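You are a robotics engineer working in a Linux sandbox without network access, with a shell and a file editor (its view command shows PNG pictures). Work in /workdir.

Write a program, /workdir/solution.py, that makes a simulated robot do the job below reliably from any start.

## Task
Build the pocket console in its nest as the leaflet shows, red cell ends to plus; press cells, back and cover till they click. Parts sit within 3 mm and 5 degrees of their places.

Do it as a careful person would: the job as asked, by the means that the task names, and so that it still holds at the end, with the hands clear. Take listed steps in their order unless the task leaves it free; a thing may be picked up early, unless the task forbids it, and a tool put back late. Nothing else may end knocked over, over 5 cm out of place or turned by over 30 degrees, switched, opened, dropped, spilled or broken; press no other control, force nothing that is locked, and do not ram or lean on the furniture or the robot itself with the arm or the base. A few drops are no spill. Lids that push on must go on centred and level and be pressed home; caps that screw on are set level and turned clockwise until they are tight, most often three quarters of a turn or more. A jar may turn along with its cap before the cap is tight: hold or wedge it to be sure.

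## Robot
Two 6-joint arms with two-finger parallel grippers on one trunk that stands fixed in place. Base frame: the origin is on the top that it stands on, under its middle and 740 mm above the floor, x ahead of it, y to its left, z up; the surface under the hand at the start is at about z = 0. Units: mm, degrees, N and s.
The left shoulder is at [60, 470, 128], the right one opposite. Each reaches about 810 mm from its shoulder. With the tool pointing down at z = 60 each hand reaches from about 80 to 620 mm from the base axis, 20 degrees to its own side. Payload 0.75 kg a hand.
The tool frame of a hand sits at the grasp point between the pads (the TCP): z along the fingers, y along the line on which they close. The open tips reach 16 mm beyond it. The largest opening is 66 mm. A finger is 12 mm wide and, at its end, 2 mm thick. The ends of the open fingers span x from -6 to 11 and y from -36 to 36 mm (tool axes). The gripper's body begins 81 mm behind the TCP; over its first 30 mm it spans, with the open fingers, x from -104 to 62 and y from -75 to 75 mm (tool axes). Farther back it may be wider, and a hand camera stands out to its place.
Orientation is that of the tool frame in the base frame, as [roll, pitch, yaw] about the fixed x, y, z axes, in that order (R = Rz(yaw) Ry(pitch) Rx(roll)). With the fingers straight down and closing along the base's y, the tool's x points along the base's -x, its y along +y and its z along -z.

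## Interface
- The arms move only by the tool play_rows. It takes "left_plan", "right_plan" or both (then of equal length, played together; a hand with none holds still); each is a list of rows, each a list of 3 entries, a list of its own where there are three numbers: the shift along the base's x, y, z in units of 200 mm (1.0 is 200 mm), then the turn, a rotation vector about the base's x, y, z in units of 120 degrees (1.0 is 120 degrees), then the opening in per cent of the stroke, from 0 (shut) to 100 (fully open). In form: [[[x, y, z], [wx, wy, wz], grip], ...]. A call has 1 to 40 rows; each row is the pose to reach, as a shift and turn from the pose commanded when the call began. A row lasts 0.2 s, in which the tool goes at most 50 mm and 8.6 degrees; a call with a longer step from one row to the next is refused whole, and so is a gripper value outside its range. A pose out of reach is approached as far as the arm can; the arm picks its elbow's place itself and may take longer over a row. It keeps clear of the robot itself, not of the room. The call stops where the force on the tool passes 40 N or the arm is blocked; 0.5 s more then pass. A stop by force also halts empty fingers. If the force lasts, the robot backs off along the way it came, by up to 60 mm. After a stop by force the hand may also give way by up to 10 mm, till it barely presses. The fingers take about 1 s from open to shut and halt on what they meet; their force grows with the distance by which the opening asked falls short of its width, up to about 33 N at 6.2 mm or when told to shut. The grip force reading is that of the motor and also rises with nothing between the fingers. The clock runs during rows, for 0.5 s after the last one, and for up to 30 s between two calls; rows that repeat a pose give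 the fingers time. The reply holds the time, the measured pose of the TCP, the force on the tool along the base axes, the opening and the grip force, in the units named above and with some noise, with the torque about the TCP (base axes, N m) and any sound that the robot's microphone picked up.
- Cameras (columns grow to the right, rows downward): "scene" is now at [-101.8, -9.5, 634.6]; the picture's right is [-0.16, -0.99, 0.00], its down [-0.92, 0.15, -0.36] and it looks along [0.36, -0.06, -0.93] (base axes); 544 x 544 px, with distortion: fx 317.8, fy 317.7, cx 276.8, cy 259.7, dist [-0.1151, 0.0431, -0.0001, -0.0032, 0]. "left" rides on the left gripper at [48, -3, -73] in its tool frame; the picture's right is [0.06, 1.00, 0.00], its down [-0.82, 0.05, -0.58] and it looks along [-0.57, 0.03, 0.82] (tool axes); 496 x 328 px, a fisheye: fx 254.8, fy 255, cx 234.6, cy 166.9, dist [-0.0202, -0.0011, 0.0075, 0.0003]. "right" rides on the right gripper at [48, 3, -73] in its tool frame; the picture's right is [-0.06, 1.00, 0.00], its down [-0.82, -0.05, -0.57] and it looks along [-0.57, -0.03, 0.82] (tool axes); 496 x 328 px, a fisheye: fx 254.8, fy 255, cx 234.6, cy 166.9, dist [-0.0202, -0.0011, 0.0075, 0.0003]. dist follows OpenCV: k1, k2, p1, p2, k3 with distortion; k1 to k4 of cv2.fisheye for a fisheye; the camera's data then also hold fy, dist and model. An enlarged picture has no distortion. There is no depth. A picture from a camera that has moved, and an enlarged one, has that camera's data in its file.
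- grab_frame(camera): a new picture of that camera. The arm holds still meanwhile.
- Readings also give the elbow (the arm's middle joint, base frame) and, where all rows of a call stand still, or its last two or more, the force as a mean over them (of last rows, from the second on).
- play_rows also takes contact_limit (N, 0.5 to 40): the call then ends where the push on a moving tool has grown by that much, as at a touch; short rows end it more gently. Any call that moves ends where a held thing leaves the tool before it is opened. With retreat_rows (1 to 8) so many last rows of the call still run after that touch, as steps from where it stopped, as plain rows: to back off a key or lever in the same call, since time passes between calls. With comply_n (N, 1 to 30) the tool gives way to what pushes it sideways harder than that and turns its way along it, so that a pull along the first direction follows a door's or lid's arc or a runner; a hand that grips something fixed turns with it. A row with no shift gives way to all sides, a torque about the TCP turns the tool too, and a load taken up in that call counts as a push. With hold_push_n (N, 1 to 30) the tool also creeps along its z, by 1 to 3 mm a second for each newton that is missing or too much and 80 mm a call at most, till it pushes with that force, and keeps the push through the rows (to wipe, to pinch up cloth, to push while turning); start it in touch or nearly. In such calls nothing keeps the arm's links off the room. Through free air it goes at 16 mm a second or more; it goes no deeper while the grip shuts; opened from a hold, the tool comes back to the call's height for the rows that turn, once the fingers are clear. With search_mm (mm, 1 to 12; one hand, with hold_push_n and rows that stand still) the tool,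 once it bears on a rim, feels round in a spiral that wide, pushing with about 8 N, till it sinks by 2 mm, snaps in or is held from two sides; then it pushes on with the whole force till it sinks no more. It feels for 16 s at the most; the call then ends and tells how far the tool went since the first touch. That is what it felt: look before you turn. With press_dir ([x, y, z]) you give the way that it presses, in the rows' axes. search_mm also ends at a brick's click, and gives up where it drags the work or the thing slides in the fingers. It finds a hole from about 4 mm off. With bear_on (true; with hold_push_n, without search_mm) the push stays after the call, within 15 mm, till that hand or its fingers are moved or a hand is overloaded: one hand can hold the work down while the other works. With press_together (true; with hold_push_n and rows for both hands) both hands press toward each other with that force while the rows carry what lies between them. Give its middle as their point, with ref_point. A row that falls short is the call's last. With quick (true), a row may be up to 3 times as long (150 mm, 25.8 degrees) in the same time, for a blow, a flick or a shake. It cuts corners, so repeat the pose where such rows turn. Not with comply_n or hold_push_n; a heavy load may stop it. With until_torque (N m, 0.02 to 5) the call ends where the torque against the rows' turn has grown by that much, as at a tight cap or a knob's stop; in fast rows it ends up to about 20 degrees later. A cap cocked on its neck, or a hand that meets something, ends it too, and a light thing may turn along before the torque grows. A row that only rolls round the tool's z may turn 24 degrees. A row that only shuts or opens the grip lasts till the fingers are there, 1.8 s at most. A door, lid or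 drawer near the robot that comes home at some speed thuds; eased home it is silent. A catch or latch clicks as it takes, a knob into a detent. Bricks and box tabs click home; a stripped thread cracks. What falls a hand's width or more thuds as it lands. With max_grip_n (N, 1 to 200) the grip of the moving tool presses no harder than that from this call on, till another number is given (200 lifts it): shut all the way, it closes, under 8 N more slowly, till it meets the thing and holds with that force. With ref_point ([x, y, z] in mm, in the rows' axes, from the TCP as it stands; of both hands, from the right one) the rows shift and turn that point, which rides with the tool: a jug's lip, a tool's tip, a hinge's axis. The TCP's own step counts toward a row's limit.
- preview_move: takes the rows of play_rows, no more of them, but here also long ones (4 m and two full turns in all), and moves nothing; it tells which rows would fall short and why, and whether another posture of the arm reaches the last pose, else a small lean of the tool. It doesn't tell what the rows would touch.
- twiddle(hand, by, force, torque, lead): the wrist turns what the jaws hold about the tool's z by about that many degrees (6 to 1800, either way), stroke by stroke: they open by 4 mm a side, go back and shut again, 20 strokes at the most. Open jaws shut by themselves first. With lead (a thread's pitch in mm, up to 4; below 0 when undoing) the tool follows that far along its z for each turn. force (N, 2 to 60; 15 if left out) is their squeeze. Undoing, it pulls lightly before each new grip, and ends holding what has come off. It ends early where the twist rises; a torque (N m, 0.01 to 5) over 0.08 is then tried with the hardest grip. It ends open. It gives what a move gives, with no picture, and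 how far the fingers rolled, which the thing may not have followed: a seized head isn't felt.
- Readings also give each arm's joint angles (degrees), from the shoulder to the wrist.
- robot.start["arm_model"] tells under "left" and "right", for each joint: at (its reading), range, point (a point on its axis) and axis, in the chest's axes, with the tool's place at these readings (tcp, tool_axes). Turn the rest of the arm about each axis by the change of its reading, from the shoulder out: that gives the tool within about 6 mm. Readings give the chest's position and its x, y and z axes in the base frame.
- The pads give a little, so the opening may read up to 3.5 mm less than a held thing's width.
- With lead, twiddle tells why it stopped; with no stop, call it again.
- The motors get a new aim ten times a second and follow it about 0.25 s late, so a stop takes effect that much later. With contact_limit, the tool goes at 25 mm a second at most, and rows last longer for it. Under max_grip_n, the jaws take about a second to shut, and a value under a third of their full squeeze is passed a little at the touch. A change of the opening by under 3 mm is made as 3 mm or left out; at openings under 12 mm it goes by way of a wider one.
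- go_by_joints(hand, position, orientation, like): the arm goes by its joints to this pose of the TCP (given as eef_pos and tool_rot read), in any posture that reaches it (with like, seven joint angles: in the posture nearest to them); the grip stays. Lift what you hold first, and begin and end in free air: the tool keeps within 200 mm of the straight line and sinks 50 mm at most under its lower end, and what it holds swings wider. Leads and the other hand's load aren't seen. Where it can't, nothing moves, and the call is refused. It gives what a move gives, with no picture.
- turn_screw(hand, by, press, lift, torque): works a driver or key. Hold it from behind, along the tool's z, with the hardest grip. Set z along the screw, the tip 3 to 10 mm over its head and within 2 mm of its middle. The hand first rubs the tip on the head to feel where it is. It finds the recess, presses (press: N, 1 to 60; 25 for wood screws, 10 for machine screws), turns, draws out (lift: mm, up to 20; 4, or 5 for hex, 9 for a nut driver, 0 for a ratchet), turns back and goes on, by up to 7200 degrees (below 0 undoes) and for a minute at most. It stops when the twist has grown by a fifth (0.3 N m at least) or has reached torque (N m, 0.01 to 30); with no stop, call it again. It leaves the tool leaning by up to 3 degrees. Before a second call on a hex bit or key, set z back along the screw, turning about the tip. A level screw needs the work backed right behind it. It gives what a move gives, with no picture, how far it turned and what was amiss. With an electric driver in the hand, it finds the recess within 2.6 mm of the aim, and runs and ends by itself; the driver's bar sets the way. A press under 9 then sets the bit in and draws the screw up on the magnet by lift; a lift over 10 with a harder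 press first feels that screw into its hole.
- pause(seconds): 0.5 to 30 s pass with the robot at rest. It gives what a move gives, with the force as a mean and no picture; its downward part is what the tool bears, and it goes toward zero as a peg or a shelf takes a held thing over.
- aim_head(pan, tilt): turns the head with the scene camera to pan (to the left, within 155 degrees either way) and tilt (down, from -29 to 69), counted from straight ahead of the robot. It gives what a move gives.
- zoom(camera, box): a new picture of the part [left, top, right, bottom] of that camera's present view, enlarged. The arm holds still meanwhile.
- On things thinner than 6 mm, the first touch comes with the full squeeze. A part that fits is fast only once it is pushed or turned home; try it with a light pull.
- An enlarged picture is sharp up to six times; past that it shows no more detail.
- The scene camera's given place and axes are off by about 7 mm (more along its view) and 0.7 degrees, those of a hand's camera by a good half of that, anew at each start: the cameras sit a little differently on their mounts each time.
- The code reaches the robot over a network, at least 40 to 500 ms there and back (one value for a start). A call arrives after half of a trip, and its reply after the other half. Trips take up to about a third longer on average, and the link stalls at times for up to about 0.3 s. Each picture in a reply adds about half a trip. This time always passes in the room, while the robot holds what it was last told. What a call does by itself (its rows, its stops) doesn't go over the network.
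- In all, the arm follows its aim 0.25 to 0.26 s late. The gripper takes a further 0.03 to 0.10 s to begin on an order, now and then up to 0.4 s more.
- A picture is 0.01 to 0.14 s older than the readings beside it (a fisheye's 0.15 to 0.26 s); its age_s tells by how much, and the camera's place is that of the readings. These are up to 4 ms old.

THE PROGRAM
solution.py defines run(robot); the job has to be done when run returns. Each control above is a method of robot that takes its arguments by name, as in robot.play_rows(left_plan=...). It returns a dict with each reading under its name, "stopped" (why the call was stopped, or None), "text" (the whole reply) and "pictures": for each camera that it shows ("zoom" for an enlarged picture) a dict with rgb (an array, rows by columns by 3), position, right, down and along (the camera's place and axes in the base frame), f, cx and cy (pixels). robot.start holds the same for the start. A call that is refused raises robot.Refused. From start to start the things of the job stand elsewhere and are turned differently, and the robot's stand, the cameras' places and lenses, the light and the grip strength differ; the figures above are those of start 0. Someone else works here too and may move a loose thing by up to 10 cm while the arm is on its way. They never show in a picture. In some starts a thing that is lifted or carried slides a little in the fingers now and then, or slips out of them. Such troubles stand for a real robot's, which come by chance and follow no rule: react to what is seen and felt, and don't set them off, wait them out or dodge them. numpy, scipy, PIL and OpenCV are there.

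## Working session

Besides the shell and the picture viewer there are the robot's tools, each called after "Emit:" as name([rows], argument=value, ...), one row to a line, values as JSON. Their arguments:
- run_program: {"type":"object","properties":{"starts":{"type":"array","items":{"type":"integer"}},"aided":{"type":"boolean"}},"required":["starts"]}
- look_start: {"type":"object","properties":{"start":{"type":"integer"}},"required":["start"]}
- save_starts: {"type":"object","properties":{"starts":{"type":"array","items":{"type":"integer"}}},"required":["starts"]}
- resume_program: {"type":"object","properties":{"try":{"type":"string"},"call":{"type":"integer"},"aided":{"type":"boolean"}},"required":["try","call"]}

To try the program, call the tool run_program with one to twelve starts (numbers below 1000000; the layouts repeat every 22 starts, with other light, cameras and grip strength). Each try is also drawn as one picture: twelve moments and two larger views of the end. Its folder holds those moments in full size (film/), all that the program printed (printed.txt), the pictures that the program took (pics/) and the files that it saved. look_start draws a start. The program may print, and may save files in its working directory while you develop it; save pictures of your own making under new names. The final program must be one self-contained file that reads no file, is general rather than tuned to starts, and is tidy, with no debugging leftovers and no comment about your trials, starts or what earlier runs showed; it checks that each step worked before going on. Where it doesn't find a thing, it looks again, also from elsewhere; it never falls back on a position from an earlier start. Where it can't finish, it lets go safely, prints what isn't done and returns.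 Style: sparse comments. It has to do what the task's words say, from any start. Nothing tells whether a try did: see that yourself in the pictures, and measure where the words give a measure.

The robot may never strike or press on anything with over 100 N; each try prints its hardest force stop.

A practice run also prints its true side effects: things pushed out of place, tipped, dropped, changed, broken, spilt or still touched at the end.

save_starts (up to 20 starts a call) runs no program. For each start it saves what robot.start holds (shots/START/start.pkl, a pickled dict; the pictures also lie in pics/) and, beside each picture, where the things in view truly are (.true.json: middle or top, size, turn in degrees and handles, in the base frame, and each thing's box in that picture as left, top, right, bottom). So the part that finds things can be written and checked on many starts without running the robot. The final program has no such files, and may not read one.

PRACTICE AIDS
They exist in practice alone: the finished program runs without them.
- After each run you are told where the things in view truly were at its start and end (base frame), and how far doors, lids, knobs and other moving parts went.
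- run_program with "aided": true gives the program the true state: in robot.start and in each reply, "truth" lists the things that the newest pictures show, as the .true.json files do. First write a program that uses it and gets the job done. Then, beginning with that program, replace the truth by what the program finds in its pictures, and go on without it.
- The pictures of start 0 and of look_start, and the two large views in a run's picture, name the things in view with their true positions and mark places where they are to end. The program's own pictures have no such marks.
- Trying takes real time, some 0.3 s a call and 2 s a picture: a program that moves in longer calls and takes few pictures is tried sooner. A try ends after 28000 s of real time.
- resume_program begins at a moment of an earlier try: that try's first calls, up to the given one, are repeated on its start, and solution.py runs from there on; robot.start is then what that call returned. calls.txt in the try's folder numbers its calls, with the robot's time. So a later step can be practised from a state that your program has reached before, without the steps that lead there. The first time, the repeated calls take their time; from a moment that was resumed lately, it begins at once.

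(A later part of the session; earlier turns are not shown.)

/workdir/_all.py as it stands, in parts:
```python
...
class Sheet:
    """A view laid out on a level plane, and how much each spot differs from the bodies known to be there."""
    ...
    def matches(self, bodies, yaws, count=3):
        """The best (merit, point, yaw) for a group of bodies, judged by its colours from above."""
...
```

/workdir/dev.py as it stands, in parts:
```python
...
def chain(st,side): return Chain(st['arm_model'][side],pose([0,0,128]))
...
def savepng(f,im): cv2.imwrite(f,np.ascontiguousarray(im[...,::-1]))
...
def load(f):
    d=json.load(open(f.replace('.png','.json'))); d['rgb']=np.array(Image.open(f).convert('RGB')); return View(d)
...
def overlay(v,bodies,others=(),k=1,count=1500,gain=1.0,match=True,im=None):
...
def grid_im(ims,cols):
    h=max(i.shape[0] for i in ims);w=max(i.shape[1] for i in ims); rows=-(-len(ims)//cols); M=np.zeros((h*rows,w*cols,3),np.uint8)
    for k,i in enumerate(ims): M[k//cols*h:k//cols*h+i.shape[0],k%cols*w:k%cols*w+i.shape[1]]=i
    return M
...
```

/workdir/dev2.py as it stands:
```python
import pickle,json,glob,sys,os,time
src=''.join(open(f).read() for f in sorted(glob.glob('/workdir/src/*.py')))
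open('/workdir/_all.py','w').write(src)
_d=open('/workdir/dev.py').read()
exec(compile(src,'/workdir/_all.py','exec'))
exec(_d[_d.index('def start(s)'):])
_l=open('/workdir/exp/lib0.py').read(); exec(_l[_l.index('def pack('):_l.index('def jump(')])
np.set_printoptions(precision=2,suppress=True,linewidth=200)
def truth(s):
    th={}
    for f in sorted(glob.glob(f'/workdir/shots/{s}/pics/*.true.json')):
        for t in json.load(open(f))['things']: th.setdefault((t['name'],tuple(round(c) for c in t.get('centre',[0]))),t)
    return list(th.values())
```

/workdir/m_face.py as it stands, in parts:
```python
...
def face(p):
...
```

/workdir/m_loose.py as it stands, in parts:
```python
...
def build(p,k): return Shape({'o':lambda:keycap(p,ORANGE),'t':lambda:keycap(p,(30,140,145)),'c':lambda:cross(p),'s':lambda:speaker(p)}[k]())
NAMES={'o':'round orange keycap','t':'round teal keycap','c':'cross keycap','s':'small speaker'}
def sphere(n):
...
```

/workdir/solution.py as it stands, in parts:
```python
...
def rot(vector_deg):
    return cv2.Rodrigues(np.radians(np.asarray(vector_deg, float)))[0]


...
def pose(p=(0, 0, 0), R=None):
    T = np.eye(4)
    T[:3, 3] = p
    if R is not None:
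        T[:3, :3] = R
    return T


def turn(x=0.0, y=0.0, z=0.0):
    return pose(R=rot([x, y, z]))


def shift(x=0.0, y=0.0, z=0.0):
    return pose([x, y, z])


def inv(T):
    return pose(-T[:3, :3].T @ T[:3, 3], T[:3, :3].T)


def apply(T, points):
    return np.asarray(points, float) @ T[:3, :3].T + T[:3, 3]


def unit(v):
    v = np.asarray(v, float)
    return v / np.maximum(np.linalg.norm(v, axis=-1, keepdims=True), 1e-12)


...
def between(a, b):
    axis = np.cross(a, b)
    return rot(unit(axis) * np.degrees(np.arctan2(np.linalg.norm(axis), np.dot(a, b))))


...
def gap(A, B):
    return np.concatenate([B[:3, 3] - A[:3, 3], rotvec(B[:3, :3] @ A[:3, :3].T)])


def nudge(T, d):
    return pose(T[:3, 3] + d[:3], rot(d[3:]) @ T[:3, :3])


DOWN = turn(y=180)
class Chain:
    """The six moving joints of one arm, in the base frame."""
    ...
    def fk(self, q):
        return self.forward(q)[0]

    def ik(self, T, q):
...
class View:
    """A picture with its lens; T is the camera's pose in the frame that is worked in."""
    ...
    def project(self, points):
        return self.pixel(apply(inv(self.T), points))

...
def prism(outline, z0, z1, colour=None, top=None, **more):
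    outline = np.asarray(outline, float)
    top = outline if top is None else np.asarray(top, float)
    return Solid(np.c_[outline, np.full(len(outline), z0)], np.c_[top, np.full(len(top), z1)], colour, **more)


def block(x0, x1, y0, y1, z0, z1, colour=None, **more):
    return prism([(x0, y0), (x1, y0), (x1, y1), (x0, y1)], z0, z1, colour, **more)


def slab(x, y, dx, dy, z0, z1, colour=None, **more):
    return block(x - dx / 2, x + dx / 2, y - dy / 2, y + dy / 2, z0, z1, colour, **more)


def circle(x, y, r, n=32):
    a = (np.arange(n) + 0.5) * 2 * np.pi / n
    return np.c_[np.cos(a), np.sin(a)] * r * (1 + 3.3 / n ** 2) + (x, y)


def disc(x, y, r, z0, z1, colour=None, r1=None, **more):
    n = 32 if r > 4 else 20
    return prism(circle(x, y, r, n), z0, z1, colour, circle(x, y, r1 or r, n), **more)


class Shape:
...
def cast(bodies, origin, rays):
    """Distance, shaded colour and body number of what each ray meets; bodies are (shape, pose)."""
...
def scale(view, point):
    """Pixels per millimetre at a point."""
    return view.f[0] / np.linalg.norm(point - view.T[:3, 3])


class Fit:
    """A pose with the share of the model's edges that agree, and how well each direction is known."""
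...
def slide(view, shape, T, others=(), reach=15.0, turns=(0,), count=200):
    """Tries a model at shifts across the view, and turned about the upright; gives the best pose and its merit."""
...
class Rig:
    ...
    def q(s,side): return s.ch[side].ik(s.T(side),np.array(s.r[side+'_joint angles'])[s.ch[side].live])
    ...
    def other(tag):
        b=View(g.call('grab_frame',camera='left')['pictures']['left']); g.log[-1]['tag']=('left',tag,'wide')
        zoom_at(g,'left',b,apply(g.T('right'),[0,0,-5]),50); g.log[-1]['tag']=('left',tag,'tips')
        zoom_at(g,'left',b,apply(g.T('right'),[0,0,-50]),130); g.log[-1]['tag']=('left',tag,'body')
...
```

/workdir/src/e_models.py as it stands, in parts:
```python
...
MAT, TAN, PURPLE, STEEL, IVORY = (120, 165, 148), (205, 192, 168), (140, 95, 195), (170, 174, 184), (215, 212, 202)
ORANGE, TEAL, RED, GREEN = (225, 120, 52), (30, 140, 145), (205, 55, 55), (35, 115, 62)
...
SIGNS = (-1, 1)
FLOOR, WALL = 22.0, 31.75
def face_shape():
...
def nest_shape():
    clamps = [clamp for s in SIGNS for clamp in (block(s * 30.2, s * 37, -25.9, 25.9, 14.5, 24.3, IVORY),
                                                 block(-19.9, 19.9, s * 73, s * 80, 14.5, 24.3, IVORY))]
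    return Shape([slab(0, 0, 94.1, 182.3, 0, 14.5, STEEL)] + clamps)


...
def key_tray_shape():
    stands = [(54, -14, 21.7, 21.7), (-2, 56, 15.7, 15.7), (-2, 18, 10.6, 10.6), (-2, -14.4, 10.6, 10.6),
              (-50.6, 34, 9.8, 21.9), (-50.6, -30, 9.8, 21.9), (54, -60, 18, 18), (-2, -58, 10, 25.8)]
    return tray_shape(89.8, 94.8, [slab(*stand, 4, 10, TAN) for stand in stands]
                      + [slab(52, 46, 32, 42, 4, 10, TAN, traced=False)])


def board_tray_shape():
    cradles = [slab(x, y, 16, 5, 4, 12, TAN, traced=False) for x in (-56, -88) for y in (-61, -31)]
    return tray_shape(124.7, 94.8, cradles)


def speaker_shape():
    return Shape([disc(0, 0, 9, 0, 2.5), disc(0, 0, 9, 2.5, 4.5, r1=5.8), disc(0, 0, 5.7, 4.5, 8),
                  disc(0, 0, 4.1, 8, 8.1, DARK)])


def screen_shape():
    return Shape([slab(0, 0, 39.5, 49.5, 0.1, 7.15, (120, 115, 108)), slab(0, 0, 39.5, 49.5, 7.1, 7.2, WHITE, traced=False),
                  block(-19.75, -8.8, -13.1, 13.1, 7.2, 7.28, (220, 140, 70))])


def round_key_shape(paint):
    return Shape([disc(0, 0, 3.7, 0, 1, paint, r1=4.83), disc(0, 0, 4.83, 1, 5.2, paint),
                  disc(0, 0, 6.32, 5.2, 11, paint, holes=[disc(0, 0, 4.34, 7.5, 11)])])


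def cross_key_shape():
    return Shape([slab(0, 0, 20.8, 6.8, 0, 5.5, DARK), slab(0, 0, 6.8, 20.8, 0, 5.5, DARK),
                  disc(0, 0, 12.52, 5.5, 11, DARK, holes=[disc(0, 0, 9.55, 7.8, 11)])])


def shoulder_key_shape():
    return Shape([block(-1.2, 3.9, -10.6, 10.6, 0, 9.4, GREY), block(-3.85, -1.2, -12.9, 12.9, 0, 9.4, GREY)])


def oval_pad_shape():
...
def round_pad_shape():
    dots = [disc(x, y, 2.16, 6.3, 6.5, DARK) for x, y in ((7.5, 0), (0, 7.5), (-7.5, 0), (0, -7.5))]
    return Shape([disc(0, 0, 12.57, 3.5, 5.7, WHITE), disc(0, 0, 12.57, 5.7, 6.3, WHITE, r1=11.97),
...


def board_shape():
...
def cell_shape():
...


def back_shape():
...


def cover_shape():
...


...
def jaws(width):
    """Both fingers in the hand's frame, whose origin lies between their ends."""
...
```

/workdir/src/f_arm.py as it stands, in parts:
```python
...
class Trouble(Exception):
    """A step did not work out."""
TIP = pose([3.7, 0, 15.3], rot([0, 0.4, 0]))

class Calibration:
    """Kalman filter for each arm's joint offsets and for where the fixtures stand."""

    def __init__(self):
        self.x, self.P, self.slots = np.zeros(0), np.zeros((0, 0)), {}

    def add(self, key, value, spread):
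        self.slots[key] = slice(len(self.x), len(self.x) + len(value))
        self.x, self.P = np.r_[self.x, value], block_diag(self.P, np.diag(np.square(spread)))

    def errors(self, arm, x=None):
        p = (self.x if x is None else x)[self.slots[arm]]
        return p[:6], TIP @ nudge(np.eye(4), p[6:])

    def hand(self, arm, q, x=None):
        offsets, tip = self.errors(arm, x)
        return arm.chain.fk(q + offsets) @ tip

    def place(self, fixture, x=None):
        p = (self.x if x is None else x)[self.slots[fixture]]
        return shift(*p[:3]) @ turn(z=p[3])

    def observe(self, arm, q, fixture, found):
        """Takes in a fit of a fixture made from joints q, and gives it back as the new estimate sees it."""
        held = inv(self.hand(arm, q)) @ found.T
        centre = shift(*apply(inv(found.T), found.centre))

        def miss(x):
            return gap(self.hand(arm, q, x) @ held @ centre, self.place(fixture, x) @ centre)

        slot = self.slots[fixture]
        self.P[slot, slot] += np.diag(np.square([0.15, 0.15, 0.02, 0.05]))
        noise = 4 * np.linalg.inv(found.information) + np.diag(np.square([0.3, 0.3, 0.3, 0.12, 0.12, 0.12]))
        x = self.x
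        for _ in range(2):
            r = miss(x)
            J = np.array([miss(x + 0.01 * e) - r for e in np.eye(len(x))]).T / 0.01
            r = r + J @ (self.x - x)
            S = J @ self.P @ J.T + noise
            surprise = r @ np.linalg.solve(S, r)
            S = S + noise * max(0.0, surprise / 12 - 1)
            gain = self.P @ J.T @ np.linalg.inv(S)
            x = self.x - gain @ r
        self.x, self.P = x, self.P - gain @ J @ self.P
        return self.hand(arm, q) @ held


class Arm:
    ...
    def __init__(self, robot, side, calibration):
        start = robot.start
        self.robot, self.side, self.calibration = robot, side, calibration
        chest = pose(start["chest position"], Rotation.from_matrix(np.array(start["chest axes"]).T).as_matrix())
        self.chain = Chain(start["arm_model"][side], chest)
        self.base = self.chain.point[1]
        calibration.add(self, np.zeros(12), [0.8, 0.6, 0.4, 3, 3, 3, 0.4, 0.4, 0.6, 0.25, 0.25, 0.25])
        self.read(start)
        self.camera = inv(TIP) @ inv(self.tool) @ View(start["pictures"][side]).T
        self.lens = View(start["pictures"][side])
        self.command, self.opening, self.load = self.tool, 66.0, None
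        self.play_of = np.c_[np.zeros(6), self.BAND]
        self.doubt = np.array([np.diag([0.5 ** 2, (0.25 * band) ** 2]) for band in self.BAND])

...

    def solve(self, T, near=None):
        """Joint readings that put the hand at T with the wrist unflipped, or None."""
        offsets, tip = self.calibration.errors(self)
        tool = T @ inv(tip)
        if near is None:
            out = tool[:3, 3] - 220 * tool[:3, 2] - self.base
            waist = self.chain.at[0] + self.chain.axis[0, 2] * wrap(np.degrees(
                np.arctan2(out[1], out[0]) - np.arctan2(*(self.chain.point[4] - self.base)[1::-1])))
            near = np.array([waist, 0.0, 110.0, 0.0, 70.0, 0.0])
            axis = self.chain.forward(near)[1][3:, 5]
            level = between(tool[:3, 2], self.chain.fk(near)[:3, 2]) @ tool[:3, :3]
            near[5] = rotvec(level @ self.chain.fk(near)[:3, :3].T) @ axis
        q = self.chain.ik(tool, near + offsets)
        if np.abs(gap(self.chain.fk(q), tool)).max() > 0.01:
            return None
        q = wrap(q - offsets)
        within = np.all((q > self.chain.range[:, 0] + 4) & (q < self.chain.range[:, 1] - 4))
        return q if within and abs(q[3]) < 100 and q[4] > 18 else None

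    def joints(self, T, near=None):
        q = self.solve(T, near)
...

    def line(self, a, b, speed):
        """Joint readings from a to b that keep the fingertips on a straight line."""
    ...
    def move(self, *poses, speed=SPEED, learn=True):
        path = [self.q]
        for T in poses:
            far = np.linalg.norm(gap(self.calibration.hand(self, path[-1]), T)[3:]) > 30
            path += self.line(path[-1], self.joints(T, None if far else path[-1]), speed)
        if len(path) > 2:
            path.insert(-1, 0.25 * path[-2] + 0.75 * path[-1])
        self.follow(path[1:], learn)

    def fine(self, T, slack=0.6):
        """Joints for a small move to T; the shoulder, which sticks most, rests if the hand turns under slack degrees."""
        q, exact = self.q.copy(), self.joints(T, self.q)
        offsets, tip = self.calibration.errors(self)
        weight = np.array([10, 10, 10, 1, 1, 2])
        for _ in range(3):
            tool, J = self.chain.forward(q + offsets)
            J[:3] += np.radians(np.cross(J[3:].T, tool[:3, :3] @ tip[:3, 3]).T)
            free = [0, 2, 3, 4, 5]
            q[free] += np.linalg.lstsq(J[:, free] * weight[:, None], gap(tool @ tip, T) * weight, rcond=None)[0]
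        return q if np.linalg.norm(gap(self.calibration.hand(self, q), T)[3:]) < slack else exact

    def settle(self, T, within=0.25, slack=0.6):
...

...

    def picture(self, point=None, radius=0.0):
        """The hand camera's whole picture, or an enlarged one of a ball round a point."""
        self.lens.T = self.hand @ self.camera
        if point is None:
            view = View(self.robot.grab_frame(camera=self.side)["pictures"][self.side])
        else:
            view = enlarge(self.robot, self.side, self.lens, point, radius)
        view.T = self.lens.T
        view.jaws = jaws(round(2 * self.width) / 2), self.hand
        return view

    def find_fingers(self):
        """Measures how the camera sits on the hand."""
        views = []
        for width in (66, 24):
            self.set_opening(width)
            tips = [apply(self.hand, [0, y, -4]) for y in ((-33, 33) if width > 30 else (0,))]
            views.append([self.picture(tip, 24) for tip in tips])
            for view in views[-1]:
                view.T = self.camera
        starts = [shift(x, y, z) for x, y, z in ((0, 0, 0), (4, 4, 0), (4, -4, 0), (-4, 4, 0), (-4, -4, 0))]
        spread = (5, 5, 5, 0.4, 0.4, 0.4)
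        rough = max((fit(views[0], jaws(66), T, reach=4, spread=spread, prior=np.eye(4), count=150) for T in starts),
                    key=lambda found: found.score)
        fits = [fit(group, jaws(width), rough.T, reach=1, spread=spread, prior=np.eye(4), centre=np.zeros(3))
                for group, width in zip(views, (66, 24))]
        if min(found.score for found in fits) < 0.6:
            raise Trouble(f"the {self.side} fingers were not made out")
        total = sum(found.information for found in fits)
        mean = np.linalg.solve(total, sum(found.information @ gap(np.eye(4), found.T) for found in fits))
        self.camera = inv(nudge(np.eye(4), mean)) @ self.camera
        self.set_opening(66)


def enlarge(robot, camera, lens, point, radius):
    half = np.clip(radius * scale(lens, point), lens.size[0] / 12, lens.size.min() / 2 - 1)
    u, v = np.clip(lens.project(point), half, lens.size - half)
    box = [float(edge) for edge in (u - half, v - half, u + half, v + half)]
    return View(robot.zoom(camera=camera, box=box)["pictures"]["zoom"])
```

View /workdir/v/a.png

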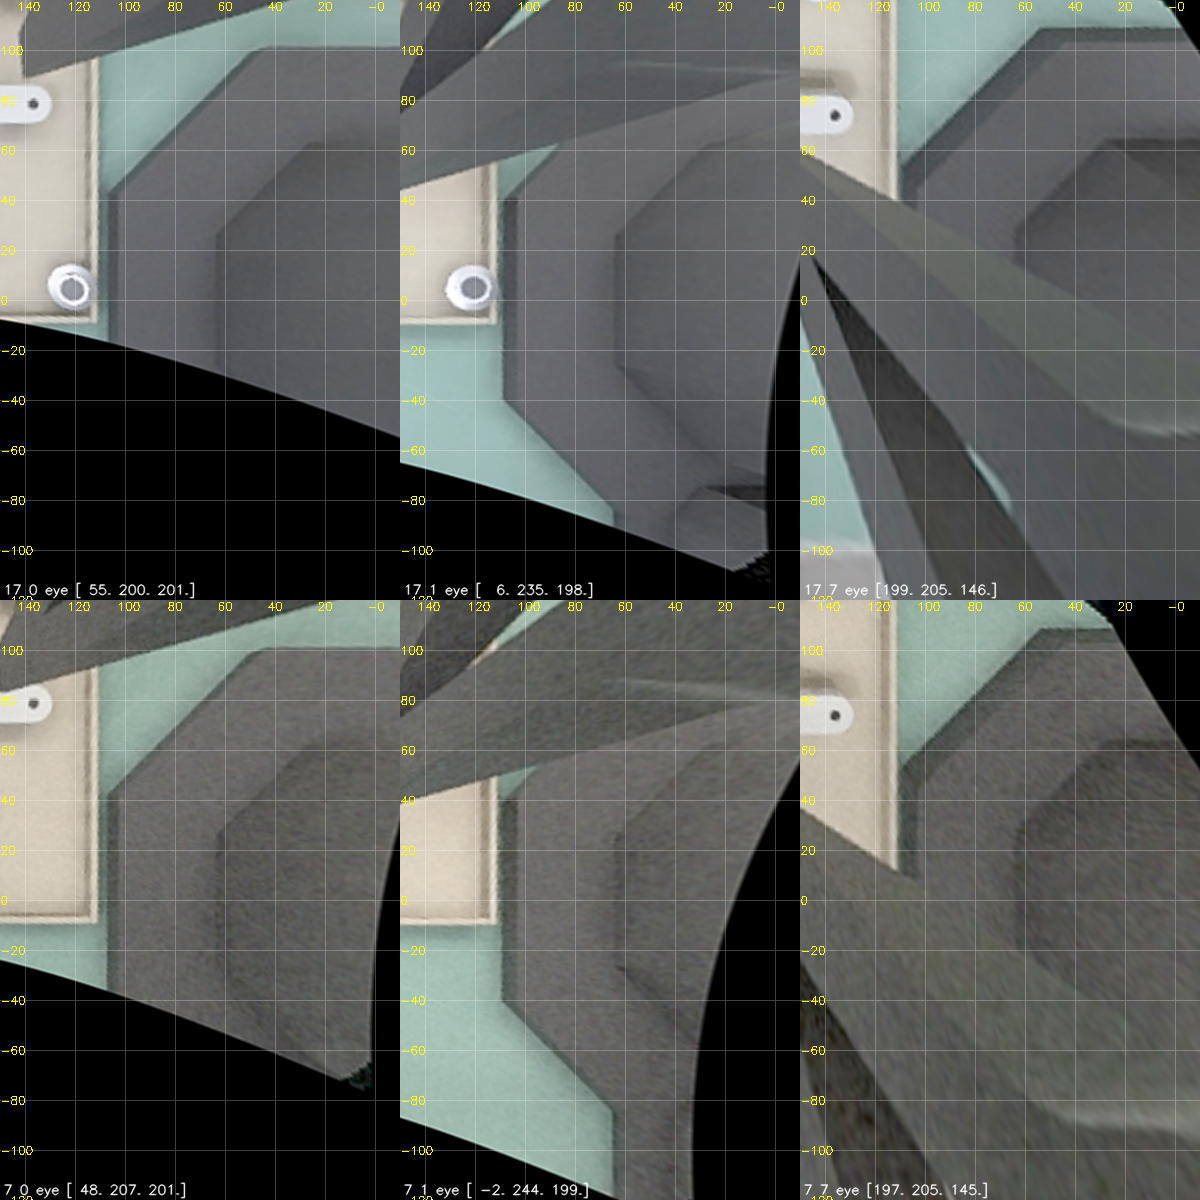

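```bash
cd /workdir; python - <<'E'
s=open('src/f_arm.py').read()
a=s.index('class Calibration:'); b=s.index('    def solve(self')
new='''class Calibration:
    """Kalman filter for the errors of the arms and the head, and for where the fixtures stand."""

    def __init__(self):
        self.x, self.P, self.slots = np.zeros(0), np.zeros((0, 0)), {}

    def enter(self, key, value, spread):
        if key not in self.slots:
            self.slots[key] = slice(len(self.x), len(self.x) + len(value))
            self.x, self.P = np.r_[self.x, value], block_diag(self.P, np.eye(len(value)))
        slot = self.slots[key]
        self.P[slot], self.P[:, slot] = 0, 0
        self.x[slot], self.P[slot, slot] = value, np.diag(np.square(spread))

    def of(self, key):
        return self.x[self.slots[key]]

    def miss(self, eye, fixture, seen, centre, x):
        """How far the fixture's place is from where the eye saw it, and how that changes with the estimate."""
        def at(x):
            return gap(eye.posed(x[self.slots[eye]]) @ seen @ centre, fixture.posed(x[self.slots[fixture]]) @ centre)

        r, J = at(x), np.zeros((6, len(x)))
        for k in np.r_[self.slots[eye], self.slots[fixture]]:
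            J[:, k] = (at(x + 0.01 * (np.arange(len(x)) == k)) - r) / 0.01
        return r, J

    def doubt(self, eye, fixture):
        J = self.miss(eye, fixture, inv(eye.T) @ fixture.T, np.eye(4), self.x)[1]
        return np.sqrt(np.trace((J @ self.P @ J.T)[:3, :3]))

    def observe(self, eye, fixture, found):
        """Takes in a fit of a fixture, and gives its pose back as the eye now sees it."""
        seen, centre = inv(eye.T) @ found.T, shift(*apply(inv(found.T), found.centre))
        slot, x = self.slots[fixture], self.x
        self.P[slot, slot] += np.diag(np.square([0.15, 0.15, 0.02, 0.05]))
        noise = 2 * found.doubt + np.diag(np.square([0.3, 0.3, 0.3, 0.12, 0.12, 0.12]))
        for _ in range(2):
            r, J = self.miss(eye, fixture, seen, centre, x)
            r = r + J @ (self.x - x)
            S = J @ self.P @ J.T + noise
            surprise = r @ np.linalg.solve(S, r)
            gain = self.P @ J.T @ np.linalg.inv(S + noise * max(0.0, surprise / 12 - 1))
            x = self.x - gain @ r
        self.x, self.P = x, self.P - gain @ J @ self.P
        return eye.T @ seen


class Eye:
    """Something that carries a camera."""

    def __init__(self, robot, name, calibration, picture):
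        self.robot, self.name, self.calibration = robot, name, calibration
        self.lens, self.camera = View(picture), np.eye(4)

    @property
    def T(self):
        return self.posed(self.calibration.of(self))

    def picture(self, point=None, radius=0.0):
        """The whole picture, or an enlarged one of a ball round a point."""
        lens = self.lens
        lens.T = self.T @ self.camera
        if point is None:
            view = View(self.robot.grab_frame(camera=self.name)["pictures"][self.name])
        else:
            half = np.clip(radius * scale(lens, point), lens.size[0] / 12, lens.size.min() / 2 - 1)
            u, v = np.clip(lens.project(point), half, lens.size - half)
            box = [float(edge) for edge in (u - half, v - half, u + half, v + half)]
            view = View(self.robot.zoom(camera=self.name, box=box)["pictures"]["zoom"])
        view.T, view.own = lens.T, self.bodies()
        return view


class Head(Eye):
    def __init__(self, robot, calibration):
        robot.aim_head(pan=0, tilt=68)
        super().__init__(robot, "scene", calibration, robot.grab_frame(camera="scene")["pictures"]["scene"])
        self.mount = self.lens.T
        calibration.enter(self, np.zeros(6), [7, 7, 9, 0.7, 0.7, 0.7])

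    def posed(self, errors):
        return nudge(self.mount, errors)

    def bodies(self):
        return []


class Arm(Eye):
    """Moves one hand in the calibrated frame, making up for each joint's sag and friction."""

    BAND = np.array([0.17, 0.95, 0.4, 0.1, 0.13, 0.12])
    STIFFNESS = np.array([130.0, 265.0, 227.0, 78.0, 100.0, 20.0])
    SPEED = 30.0

    def __init__(self, robot, name, calibration):
        start = robot.start
        super().__init__(robot, name, calibration, start["pictures"][name])
        chest = pose(start["chest position"], Rotation.from_matrix(np.array(start["chest axes"]).T).as_matrix())
        self.chain = Chain(start["arm_model"][name], chest)
        self.base = self.chain.point[1]
        calibration.enter(self, np.zeros(12), [0.8, 0.6, 0.4, 3, 3, 3, 0.4, 0.4, 0.6, 0.25, 0.25, 0.25])
        self.read(start)
        self.camera = inv(self.tool @ TIP) @ self.lens.T
        self.command, self.opening, self.load = self.tool, 66.0, None
        self.play_of = np.c_[np.zeros(6), self.BAND]
        self.doubt = np.array([np.diag([0.5 ** 2, (0.25 * band) ** 2]) for band in self.BAND])

    def read(self, reply):
        name = self.name
        self.tool = pose(reply[name + "_eef_pos"],
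                         Rotation.from_euler("xyz", reply[name + "_tool_rot"], degrees=True).as_matrix())
        self.q = self.chain.ik(self.tool, np.array(reply[name + "_joint angles"])[self.chain.live])
        self.width, self.reply = reply[name + "_grip_width"], reply

    def errors(self, errors=None):
        errors = self.calibration.of(self) if errors is None else errors
        return errors[:6], TIP @ nudge(np.eye(4), errors[6:])

    def posed(self, errors=None, q=None):
        offsets, tip = self.errors(errors)
        return self.chain.fk((self.q if q is None else q) + offsets) @ tip

    def bodies(self):
        return [(jaws(round(2 * self.width) / 2), self.T)]

'''
s=s[:a]+new+s[b:]
s=s.replace('self.calibration.errors(self)','self.errors()').replace('self.side','self.name').replace('self.calibration.hand(self, path[-1])','self.posed(q=path[-1])').replace('self.calibration.hand(self, q)','self.posed(q=q)').replace('self.hand','self.T')
a=s.index('    def picture(self, point=None, radius=0.0):\n        """The hand camera'); b=s.index('    def find_fingers')
s=s[:a]+s[b:]
s=s[:s.index('\n\ndef enlarge')]
s=s.replace('''        total = sum(found.information for found in fits)
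        mean = np.linalg.solve(total, sum(found.information @ gap(np.eye(4), found.T) for found in fits))
''','''        weights = [np.linalg.inv(found.doubt) for found in fits]
        mean = np.linalg.solve(sum(weights), sum(w @ gap(np.eye(4), found.T) for w, found in zip(weights, fits)))
''')
s=s.replace('''            path += self.line(path[-1], self.joints(T, None if far else path[-1]), speed)
        if len(path) > 2:
            path.insert(-1, 0.25 * path[-2] + 0.75 * path[-1])
''','''            path += self.line(path[-1], self.joints(T, None if far else path[-1]), speed)
            if np.abs(path[-1] - path[-2]).max() > 1:
                path.insert(-1, 0.15 * path[-2] + 0.85 * path[-1])
''')
open('src/f_arm.py','w').write(s)
s=open('src/e_models.py').read()
a=s.index('TABLE = ')
s=s[:a]+'''def skin(solid, pitch, part=1.0):
    """Points all over a solid's sides, from its high end over the given part of its length."""
    length, points = np.linalg.norm(solid.high - solid.low, axis=1).max() * part, []
    for s in np.linspace(0, part, 2 + int(length / pitch)):
        ring = solid.high + s * (solid.low - solid.high)
        for a, b in zip(ring, np.roll(ring, -1, 0)):
            points.append(np.linspace(a, b, 1 + int(np.linalg.norm(b - a) / pitch), endpoint=False))
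    return np.vstack(points)


@lru_cache(maxsize=None)
def hand_points(width):
    """The fingers, with the strips that their ends sweep on the way in, and the bulk behind them."""
    fingers = jaws(width).solids
    swept = [block(-5, 5, s * width / 2, s * (width / 2 + 0.1), -12, 0) for s in SIGNS]
    bulk = [block(-108, 58, -75, 75, -127, -96), block(-40, 40, -40, 40, -230, -127),
            slab(0, 0, 42, 42, -25, 0).moved(shift(44, 0, -88) @ turn(y=-35))]
    return (np.vstack([skin(f, 1.3, 0.3) for f in fingers[::3]] + [skin(s, 2.0) for s in swept]
                      + [skin(f, 5.0) for f in fingers]), np.vstack([skin(b, 18.0) for b in bulk]))


def room_shape():
    """The camera's post, the arms' feet and the space that the leaflet may take."""
    solids = [disc(0, 0, 48, 0, 40, traced=False), disc(0, 0, 34, 40, 600, traced=False),
              prism([(318, -330), (600, -330), (600, 330), (318, 330)], 0, 270, traced=False,
                    top=[(390, -330), (600, -330), (600, 330), (390, 330)])]
    for y in (-470, 470):
        solids += [prism(circle(60, y, r, 8), z0, z1, traced=False) for r, z0, z1 in ((105, 0, 12.5), (65, 12.5, 160))]
    return Shape(solids)


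TABLE = Shape([block(-400, 900, -900, 900, -30, 0, MAT, traced=False)]), np.eye(4)
ROOM = room_shape(), np.eye(4)
'''
open('src/e_models.py','w').write(s)
E
cat > src/g_bench.py <<'E'


# ---------------------------------------------------------------- the things on the bench

class Fixture:
    """A tray, or the face in its nest; the calibration keeps its place."""

    def __init__(self, name, calibration, shape, under=None):
        self.name, self.calibration, self.shape, self.under = name, calibration, shape, under

    @staticmethod
    def posed(place):
        return shift(*place[:3]) @ turn(z=place[3])

    @property
    def T(self):
        return self.posed(self.calibration.of(self))


class Part:
    """A loose part; it is on a fixture, another part or a hand, or on nothing while its place is unknown.

    turns is the order of its symmetry about z, and axis the one that it is round about, if any.
    """

    def __init__(self, name, shape, tray, home, base, seat, grips, entry, turns=1, axis=None, click=False):
        self.name, self.shape, self.tray, self.base, self.seat = name, shape, tray, base, seat
        self.grips, self.entry, self.turns, self.axis, self.click = grips, entry, turns, axis, click
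        self.on, self.local = (None, None) if home is None else (tray, shift(*home))
        self.points = np.vstack([skin(solid, max(1.2, shape.size / 25)) for solid in shape.solids])
        self.seated = False

    @property
    def T(self):
        return self.on.T @ self.local

    @property
    def middle(self):
        return apply(self.T, self.shape.middle)

    def put(self, on, T):
        self.on, self.local = on, inv(on.T) @ T

    def like(self, T, other):
        """Of the poses that look the same as T, the one turned most like the other."""
        if self.axis is not None:
            return pose(T[:3, 3], between(other[:3, self.axis], T[:3, self.axis]) @ other[:3, :3])
        return max((T @ turn(z=360 * k / self.turns) for k in range(self.turns)),
                   key=lambda same: np.trace(same[:3, :3].T @ other[:3, :3]))


class Grip:
    """Jaws closing to a width on a band at a height, their ends reaching past it by the bite."""

    def __init__(self, width, height, bite, sides=None):
        self.width, self.height, self.bite, self.sides = width, height, bite, sides

    def hand(self, side, pitch=0.0):
        return shift(z=self.height) @ turn(z=side) @ turn(y=pitch) @ shift(z=-self.bite) @ DOWN


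def parts_list(face, keys, boards):
    across_x, across_y = (-90, 90), (0, 180)
    board = Part("board", board_shape(), boards, (2, 0, 14.4), face, shift(z=32), [Grip(48, 0.8, 1.2, across_x)], 5.2)
    back = Part("back", back_shape(), boards, (76, 0, 4), face, shift(z=WALL), [Grip(57.8, 11, 2, across_x)], 6, 2,
                click=True)
    return [
        Part("speaker", speaker_shape(), keys, None, face, shift(-16, 47, FLOOR),
             [Grip(11.4, 6.6, 1.6), Grip(18, 1.5, 1.2)], 2.6, axis=2),
        Part("screen", screen_shape(), keys, (52, 46, 10), face, shift(z=FLOOR), [Grip(49.5, 4.2, 1.7, across_y)], 3.8),
        Part("teal key", round_key_shape(TEAL), keys, None, face, shift(9, 42, 16.8), [Grip(12.6, 8.3, 1.7)], 5.3, axis=2),
        Part("orange key", round_key_shape(ORANGE), keys, None, face, shift(1, 57, 16.8), [Grip(12.6, 8.3, 1.7)], 5.3,
             axis=2),
        Part("cross key", cross_key_shape(), keys, None, face, shift(-3, -50, 16.5), [Grip(25, 8.5, 1.7)], 5.6, 4),
        *[Part(name, shoulder_key_shape(), keys, (-50.5, home, 10), face, shift(27.55, seat, FLOOR),
               [Grip(7.75, 6.5, 1.7, across_x)], 9.9)
          for name, home, seat in (("left shoulder key", 34, 52), ("right shoulder key", -30, -52))],
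        Part("oval pad", oval_pad_shape(), keys, (-2, -58, 10), face, shift(5, 49.5, 24.6) @ turn(z=28.07),
             [Grip(14.7, 4.7, 1.7, across_x)], 3.3, 2),
        Part("round pad", round_pad_shape(), keys, (54, -60, 10), face, shift(-3, -50, 24), [Grip(25.1, 5, 0.9)], 3.6, 4),
        board,
        *[Part(name, cell_shape(), boards, (home, -46, 14.8), board, shift(seat, 0, 7.3), [Grip(10, 0, 2.0, across_x)],
               8.5, axis=1, click=True) for name, home, seat in (("far cell", -56, 13), ("near cell", -88, -13))],
        back,
        Part("cover", cover_shape(), boards, (-72, 46, 11.6), back, shift(z=13.1), [Grip(46.4, 6, 1.5, across_x)], 3.7, 2,
             click=True)]


def vantage(point, distance, yaw, slant):
    """The hand's pose whose camera sees a point over the fingers, slant degrees from the upright."""
    T = turn(z=yaw) @ turn(y=20 - slant) @ DOWN
    seen = np.array([44, 0, -88]) + rot([0, -20, 0]) @ [0, 0, distance]
    return pose(point - T[:3, :3] @ seen, T[:3, :3])


class Bench:
    """What stands where, and how to get a hand there and look at it."""

    def __init__(self, robot):
        self.robot, self.calibration = robot, Calibration()
        self.head = Head(robot, self.calibration)
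        self.left, self.right = (Arm(robot, name, self.calibration) for name in ("left", "right"))
        self.face = Fixture("face", self.calibration, face_shape(), nest_shape())
        self.keys = Fixture("key tray", self.calibration, key_tray_shape())
        self.boards = Fixture("board tray", self.calibration, board_tray_shape())
        self.fixtures, self.parts = [], parts_list(self.face, self.keys, self.boards)

    def bodies(self, *without):
        known = [part for part in self.parts if self.ground(part) is not None]
        return ([TABLE, ROOM] + [(fixture.under, fixture.T) for fixture in self.fixtures if fixture.under]
                + [(thing.shape, thing.T) for thing in self.fixtures + known if thing not in without])

    def ground(self, thing):
        """The fixture or hand that a thing rests on in the end."""
        while isinstance(thing, Part):
            thing = thing.on
        return thing if isinstance(thing, Arm) or thing in self.fixtures else None

    def nearest(self, point):
        return min(self.fixtures, key=lambda f: (f.under or f.shape).clearance(apply(inv(f.T), [point]), 400))

    def level(self, point, *without):
        """The height of what lies under a point."""
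        return 200 - cast(self.bodies(*without), np.r_[point[:2], 200], np.array([[0, 0, -1.0]]))[0][0]

    def clearance(self, points, bodies, within=4.0):
        return min(shape.clearance(apply(inv(T), points), within) for shape, T in bodies)

    def room_for(self, hand, width, bodies):
        """The gap that the fingers keep; the hand's bulk must keep 8 mm more."""
        fingers, bulk = hand_points(width)
        return min(self.clearance(apply(hand, fingers), bodies), self.clearance(apply(hand, bulk), bodies, 12) - 8)

    # ---- moving

    def travel(self, arm, T):
        """Goes to a pose over the top of whatever stands between."""
        points = np.vstack(hand_points(round(arm.width)) + ((apply(arm.load.local, arm.load.points),) if arm.load else ()))
        a, b = arm.T[:2, 3], T[:2, 3]
        route = np.linspace(a, b, 2 + int(np.linalg.norm(b - a) / 15))
        reach, top = 45 + (arm.load.shape.size if arm.load else 0), 13.0
        for shape, P in self.bodies(arm.load)[2:]:
            near = cdist(apply(P, shape.middles)[:, :2], route).min(1) < shape.radii + reach
            top = max([top] + [apply(P, np.r_[s.low, s.high])[:, 2].max() for s, n in zip(shape.solids, near) if n])
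        ends = [shift(z=max(0.0, top + 8 - apply(P, points)[:, 2].min())) @ P for P in (arm.T, T)]
        rises, sinks = ends[0][2, 3] > arm.T[2, 3] + 1, ends[1][2, 3] > T[2, 3] + 1
        arm.move(*ends[:1] * rises, *ends[1:] * sinks, T)

    def park(self, arm):
        T = shift(205, np.sign(arm.base[1]) * 330, 170) @ DOWN
        if np.linalg.norm(gap(arm.T, T)) > 30:
            self.travel(arm, T)

    def take_turn(self, arm):
        self.park(self.left if arm is self.right else self.right)

    def view_from(self, arm, point, distance, yaws, slant):
        """Goes to the first of the vantages that is free and in easy reach, and tells its yaw."""
        bodies = self.bodies(arm.load)
        for further in (0, 30, 60):
            for yaw in yaws:
                T = vantage(point, distance + further, yaw, slant)
                if self.room_for(T, round(arm.width), bodies) >= 3.9 and arm.solve(T) is not None:
                    self.travel(arm, T)
                    return yaw
        raise Trouble(f"the {arm.name} hand has no view of {np.round(point)}")

    # ---- fixtures

    def around(self, *without):
        bodies = self.bodies(*without)
        return lambda view: bodies + view.own

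    def hunt(self, view, fixture, reach):
        """Fits a fixture that may be well off its expected place."""
        others, shape, best = self.around(fixture)(view), fixture.shape, Fit(fixture.T)
        sight, wide = unit(view.T[:3, 3] - fixture.T[:3, 3]), (20, 20, 20, 5, 5, 5)
        for depth in (0, 8, -8, 16, -16):
            T = slide(view, shape, shift(*depth * sight) @ fixture.T, others, reach, (-6, -3, 0, 3, 6))[0]
            for span in (6, 3):
                moved = [(s, T @ inv(fixture.T) @ P) for s, P in others[2:-len(view.own) or None]]
                found = fit([view], shape, T, moved + view.own + [(TABLE[0], T)], span, wide)
                T = found.T
            best = max(best, found, key=lambda f: f.score * min(1, f.count / 60))
        return best

    def survey(self, eye, fixture, views=None, centre=None):
        """Measures a fixture, and with it the eye's own errors; gives its pose as seen, or None."""
        views = views or [eye.picture()]
        doubt, found = self.calibration.doubt(eye, fixture), Fit(fixture.T)
        if doubt < 2:
            found = fit(views, fixture.shape, fixture.T, self.around(fixture), 1.5, (2, 2, 1.5, 1, 1, 1), centre=centre)
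        if found.score < GOOD + 0.08:
            found = max(found, self.hunt(views[0], fixture, np.clip(3 * doubt, 10, 40)), key=lambda f: f.score)
        if found.score < GOOD or found.count < 40:
            return None
        if np.linalg.norm(gap(found.T, fixture.T)[:2]) > 2.5 + 4 * doubt:
            self.calibration.enter(fixture, self.calibration.of(fixture), [20, 20, 0.3, 10])
        return self.calibration.observe(eye, fixture, found)

    def find_fixture(self, fixture):
        """Searches the head's picture for a fixture."""
        if fixture in self.fixtures:
            self.fixtures.remove(fixture)
        group = [(shape, np.eye(4)) for shape in (fixture.shape, fixture.under) if shape]
        group += [(part.shape, part.local) for part in self.parts if part.on is fixture]
        sheet = Sheet(self.head.picture(), self.bodies(), np.array([160, 0, 10.0]), (180, 430), 3.0)
        self.fixtures.append(fixture)
        for _, point, yaw in sheet.matches(group, np.arange(-60, 61, 4)):
            self.calibration.enter(fixture, [*point[:2], 0, yaw], [12, 12, 0.7, 3])
            if self.survey(self.head, fixture, [self.head.picture(point, 1.15 * group[0][0].size + 25)]) is not None:
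                return
        self.fixtures.remove(fixture)
        raise Trouble(f"the {fixture.name} was not found")

    def calibrate(self, arm, tray):
        self.take_turn(arm)
        inward = -np.sign(arm.base[1])
        arm.find_fingers()
        for fixture, distance, yaw, slant in ((tray, 220, 0, 20), (tray, 190, 90 * inward, 40),
                                              (self.face, 180, 90 * inward, 15), (self.face, 170, 0, 30)):
            for attempt in range(3):
                self.view_from(arm, fixture.T[:3, 3], distance + 25 * attempt, yaw + np.array([0, 25, -25]), slant)
                if self.survey(arm, fixture) is not None:
                    break
                if attempt:
                    self.park(arm)
                    self.find_fixture(fixture)
            else:
                raise Trouble(f"the {arm.name} hand could not measure the {fixture.name}")


GOOD = 0.62
E
cat > exp/log.py <<'E'


import pickle, time
LOG=[]; _P=[]
def say(*a):
    _P.append(' '.join(str(np.round(x,2)) if isinstance(x,(float,np.ndarray,np.floating)) else str(x) for x in a)); open('say.txt','a').write(_P[-1]+'\n')
np.set_printoptions(precision=2,suppress=True,linewidth=200)
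NPIC=[0]; VIEWS={}; NOW=[0.0]; BENCH=[None]
_pic=Eye.picture
def _picture(self,point=None,radius=0.0):
    v=_pic(self,point,radius); NPIC[0]+=1; v.n=NPIC[0]; v.eye=self.name; v.width=getattr(self,'width',0)
    d={k:x for k,x in v.__dict__.items() if k not in('rgb','own','gradients')}; d['hand']=self.T; d['t']=NOW[0]; d['q']=getattr(self,'q',None)
    d['jpg']=cv2.imencode('.jpg',v.rgb[...,::-1],[cv2.IMWRITE_JPEG_QUALITY,96,cv2.IMWRITE_JPEG_SAMPLING_FACTOR,cv2.IMWRITE_JPEG_SAMPLING_FACTOR_444])[1]
    b=BENCH[0]
    if b: d['world']={t.name:t.T for t in b.fixtures+[p for p in b.parts if b.ground(p) is not None]}
    VIEWS[v.n]=d
    return v
Eye.picture=_picture
_read=Arm.read
def _rd(self,reply):
    _read(self,reply); NOW[0]=reply['time']
    LOG.append(dict(kind='read',arm=self.name,t=reply['time'],q=self.q.copy(),cmd=getattr(self,'command',None),w=self.width,opening=getattr(self,'opening',66),f=reply[self.name+'_ft_force'],ff=reply[self.name+'_finger_force'],stopped=reply.get('stopped'),truth=reply.get('truth'),
       extra={k:v for k,v in reply.items() if not k.startswith(('left','right','chest','head','pictures','text','truth','time','stopped','arm_model'))}))
Arm.read=_rd
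_fol=Arm.follow
def _follow(self,path,*a,**k):
    q0=self.q.copy(); p=self.play_of.copy()
    try: return _fol(self,path,*a,**k)
    finally: LOG.append(dict(kind='follow',arm=self.name,t=NOW[0],q0=q0,path=np.array(path),q=self.q.copy(),play=p,err=gap(self.posed(q=path[-1]),self.T)))
Arm.follow=_follow
_fit=fit
def fit(views,shape,T,*a,**k):
    F=_fit(views,shape,T,*a,**k); b=BENCH[0]
    name=([t.name for t in [b.face,b.keys,b.boards]+b.parts if t.shape is shape] or ['other'])[0] if b else '?'
    LOG.append(dict(kind='fit',name=name,views=[getattr(v,'n',0) for v in views],T0=T,T=F.T,score=F.score,count=F.count,t=NOW[0]))
    return F
_obs=Calibration.observe
def _observe(self,eye,fixture,found):
    d=gap(fixture.T,found.T); T=_obs(self,eye,fixture,found)
    say(f'{NOW[0]:.0f} #{NPIC[0]} obs',eye.name,fixture.name,found.score,int(found.count),d); return T
Calibration.observe=_observe
_bi=Bench.__init__
def _binit(self,robot):
    _bi(self,robot); BENCH[0]=self
Bench.__init__=_binit
def dump(): pickle.dump(dict(log=LOG,views=VIEWS),open('log.pkl','wb'))
E
cat > exp/e7.py <<'E'
def run(robot):
    try:
        b=Bench(robot)
        for f in (b.face,b.keys,b.boards): b.find_fixture(f)
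        b.park(b.left); b.park(b.right)
        b.calibrate(b.left,b.boards); b.calibrate(b.right,b.keys)
        say(b.calibration.of(b.left),b.calibration.of(b.right),b.calibration.of(b.head))
        for f in b.fixtures: say(f.name,b.calibration.of(f))
        a=b.right
        for (x,y,z,yaw,tilt) in ((65,-349,30,0,0),(65,-349,30,90,0),(65,-349,30,-90,0),(139,-371,10,0,0),(139,-371,10,90,30),(31,-193,10,0,0),(31,-193,10,0,-45),(43,-121,10,90,0),(43,-121,10,180,0),(43,-121,10,-90,0),(43,-121,10,0,-40),(65,-349,10,180,0),(65,-349,10,90,-30),(65,-349,10,-90,30)):
            T=shift(x,y,z)@turn(z=yaw)@turn(y=tilt)@DOWN; q=a.solve(T)
            d=gap(a.command,T@inv(TIP)); o=robot.preview_move(right_plan=[[list(d[:3]/200),list(d[3:]/120),100]])
            say((x,y,z,yaw,tilt),q,b.room_for(T,20,[ROOM]),{k:v for k,v in o.items() if k!='pictures'})
        for (x,y,z,yaw) in ((-16,47,45,0),(0,0,45,90),(-3,-50,45,150)):
            T=b.face.T@shift(x,y,z)@turn(z=yaw)@DOWN
            b.travel(a,T); say('travel',gap(T,a.T))
            b.survey(a,b.face)
            for d in ((0,0,-6),(1,.5,-6),(.6,.8,-6),(.6,.8,0),(-3,2,2)):
                P=shift(*d)@T; t0=NOW[0]; a.settle(P); say('settle',d,gap(P,a.T),NOW[0]-t0)
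        b.park(a)
    finally: dump()
E
cat src/*.py exp/log.py exp/e7.py > solution.py; python - <<'E'
from dev2 import *
class R:
    start=start(7)
    def aim_head(s,**k): pass
    def grab_frame(s,camera): return {'pictures':{camera:s.start['pictures'][camera]}}
    def zoom(s,camera,box):
        import itertools
        n=next(it); d=json.load(open(f'runs/004_start7/pics/00{n}_zoom.json')); d['rgb']=np.array(Image.open(f'runs/004_start7/pics/00{n}_zoom.png').convert('RGB')); return {'pictures':{'zoom':d}}
print({k:v for k,v in json.load(open('runs/004_start7/pics/004_zoom.json')).items()})
print({k:v for k,v in json.load(open('runs/004_start7/pics/002_scene.json')).items()})
d=json.load(open(f'runs/004_start7/pics/002_scene.json')); d['rgb']=np.array(Image.open(f'runs/004_start7/pics/002_scene.png').convert('RGB')); R.start['pictures']['scene']=d
it=iter([4,5,3]); t0=time.time(); b=Bench(R())
for f in (b.face,b.keys,b.boards): b.find_fixture(f); print(b.calibration.of(f),b.calibration.of(b.head),time.time()-t0)
E
```

```text
{'position': [-100.1, -2.0, 632.0], 'right': [-0.0335, -0.9994, 0.0], 'down': [-0.9315, 0.0312, -0.3624], 'along': [0.3622, -0.0121, -0.932], 'f': 1602.6, 'cx': 241.7, 'cy': 341.3, 'age_s': 0.041}
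{'position': [-100.1, -2.0, 632.0], 'right': [-0.0335, -0.9994, 0.0], 'down': [-0.9315, 0.0312, -0.3624], 'along': [0.3622, -0.0121, -0.932], 'f': 285.3, 'cx': 276.8, 'cy': 259.7, 'fy': 285.3, 'dist': [-0.1151, 0.0431, -0.0001, -0.0032, 0], 'model': 'radial', 'age_s': 0.047}Traceback (most recent call last):
  File "<stdin>", line 13, in <module>
  File "/workdir/_all.py", line 1214, in find_fixture
    raise Trouble(f"the {fixture.name} was not found")
dev2.Trouble: the face was not found
```

```bash
cd /workdir; cat > t5.py <<'E'
from dev2 import *
def ld(f):
    d=json.load(open(f+'.json')); d['rgb']=np.array(Image.open(f+'.png').convert('RGB')); return d
class R:
    def __init__(s,n): s.n=n; s.start=start(n)
    def aim_head(s,**k): pass
    def grab_frame(s,camera): return {'pictures':{camera:ld(f'runs/004_start{s.n}/pics/002_scene')}}
    def zoom(s,camera,box): return {'pictures':{'zoom':ld(f'runs/004_start{s.n}/pics/00{s.k}_zoom')}}
if __name__=='__main__':
  _h=Bench.hunt; ims=[]
  def h(s,v,f,r):
    F=_h(s,v,f,r); print('  hunt',f.name,round(F.score,2),round(F.count),gap(f.T,F.T)); ims.append(overlay(v,[(f.shape,F.T)],s.around(f)(v))); return F
  Bench.hunt=h
  for n in range(1,11):
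    r=R(n); t0=time.time(); b=Bench(r)
    for f,r.k in ((b.face,4),(b.keys,5),(b.boards,3)):
        try: b.find_fixture(f)
        except Trouble as e: print(e)
    print(n,b.calibration.of(b.head),time.time()-t0)
    if n==3: break
  savepng('v/a.png',grid_im(ims[:6],3))
E
rm -f v/a.png; python t5.py
```

```text
  hunt face 0.0 0 [0. 0. 0. 0. 0. 0.]
  hunt face 0.0 0 [0. 0. 0. 0. 0. 0.]
  hunt face 0.0 0 [0. 0. 0. 0. 0. 0.]
the face was not found
  hunt key tray 0.82 513 [ 0.01 -3.   -4.02 -0.06  0.65  0.32]
  hunt board tray 0.8 470 [-0.56 -0.08  0.16 -0.07 -0.03  1.26]
1 [-1.27  0.69  2.28  0.09 -0.52 -0.12] 2.1967103481292725
  hunt face 0.0 0 [0. 0. 0. 0. 0. 0.]
  hunt face 0.0 0 [0. 0. 0. 0. 0. 0.]
  hunt face 0.0 0 [0. 0. 0. 0. 0. 0.]
the face was not found
  hunt key tray 0.76 509 [-2.52  0.44 11.81 -0.59 -0.42 -0.48]
  hunt board tray 0.95 379 [-1.07 -3.88 -1.16 -0.15 -0.21 -2.52]
2 [ 2.38 -1.42 -6.81  0.61  0.49  0.15] 2.071967601776123
  hunt face 0.0 0 [0. 0. 0. 0. 0. 0.]
  hunt face 0.0 0 [0. 0. 0. 0. 0. 0.]
  hunt face 0.0 0 [0. 0. 0. 0. 0. 0.]
the face was not found
  hunt key tray 0.79 517 [-1.1  -0.59  5.03 -0.03 -0.37  1.22]
  hunt board tray 0.88 449 [-2.33 -3.13 -0.03 -0.07 -0.18 -0.75]
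3 [ 2.13  0.61 -2.97  0.04  0.43  0.02] 2.0923609733581543
```

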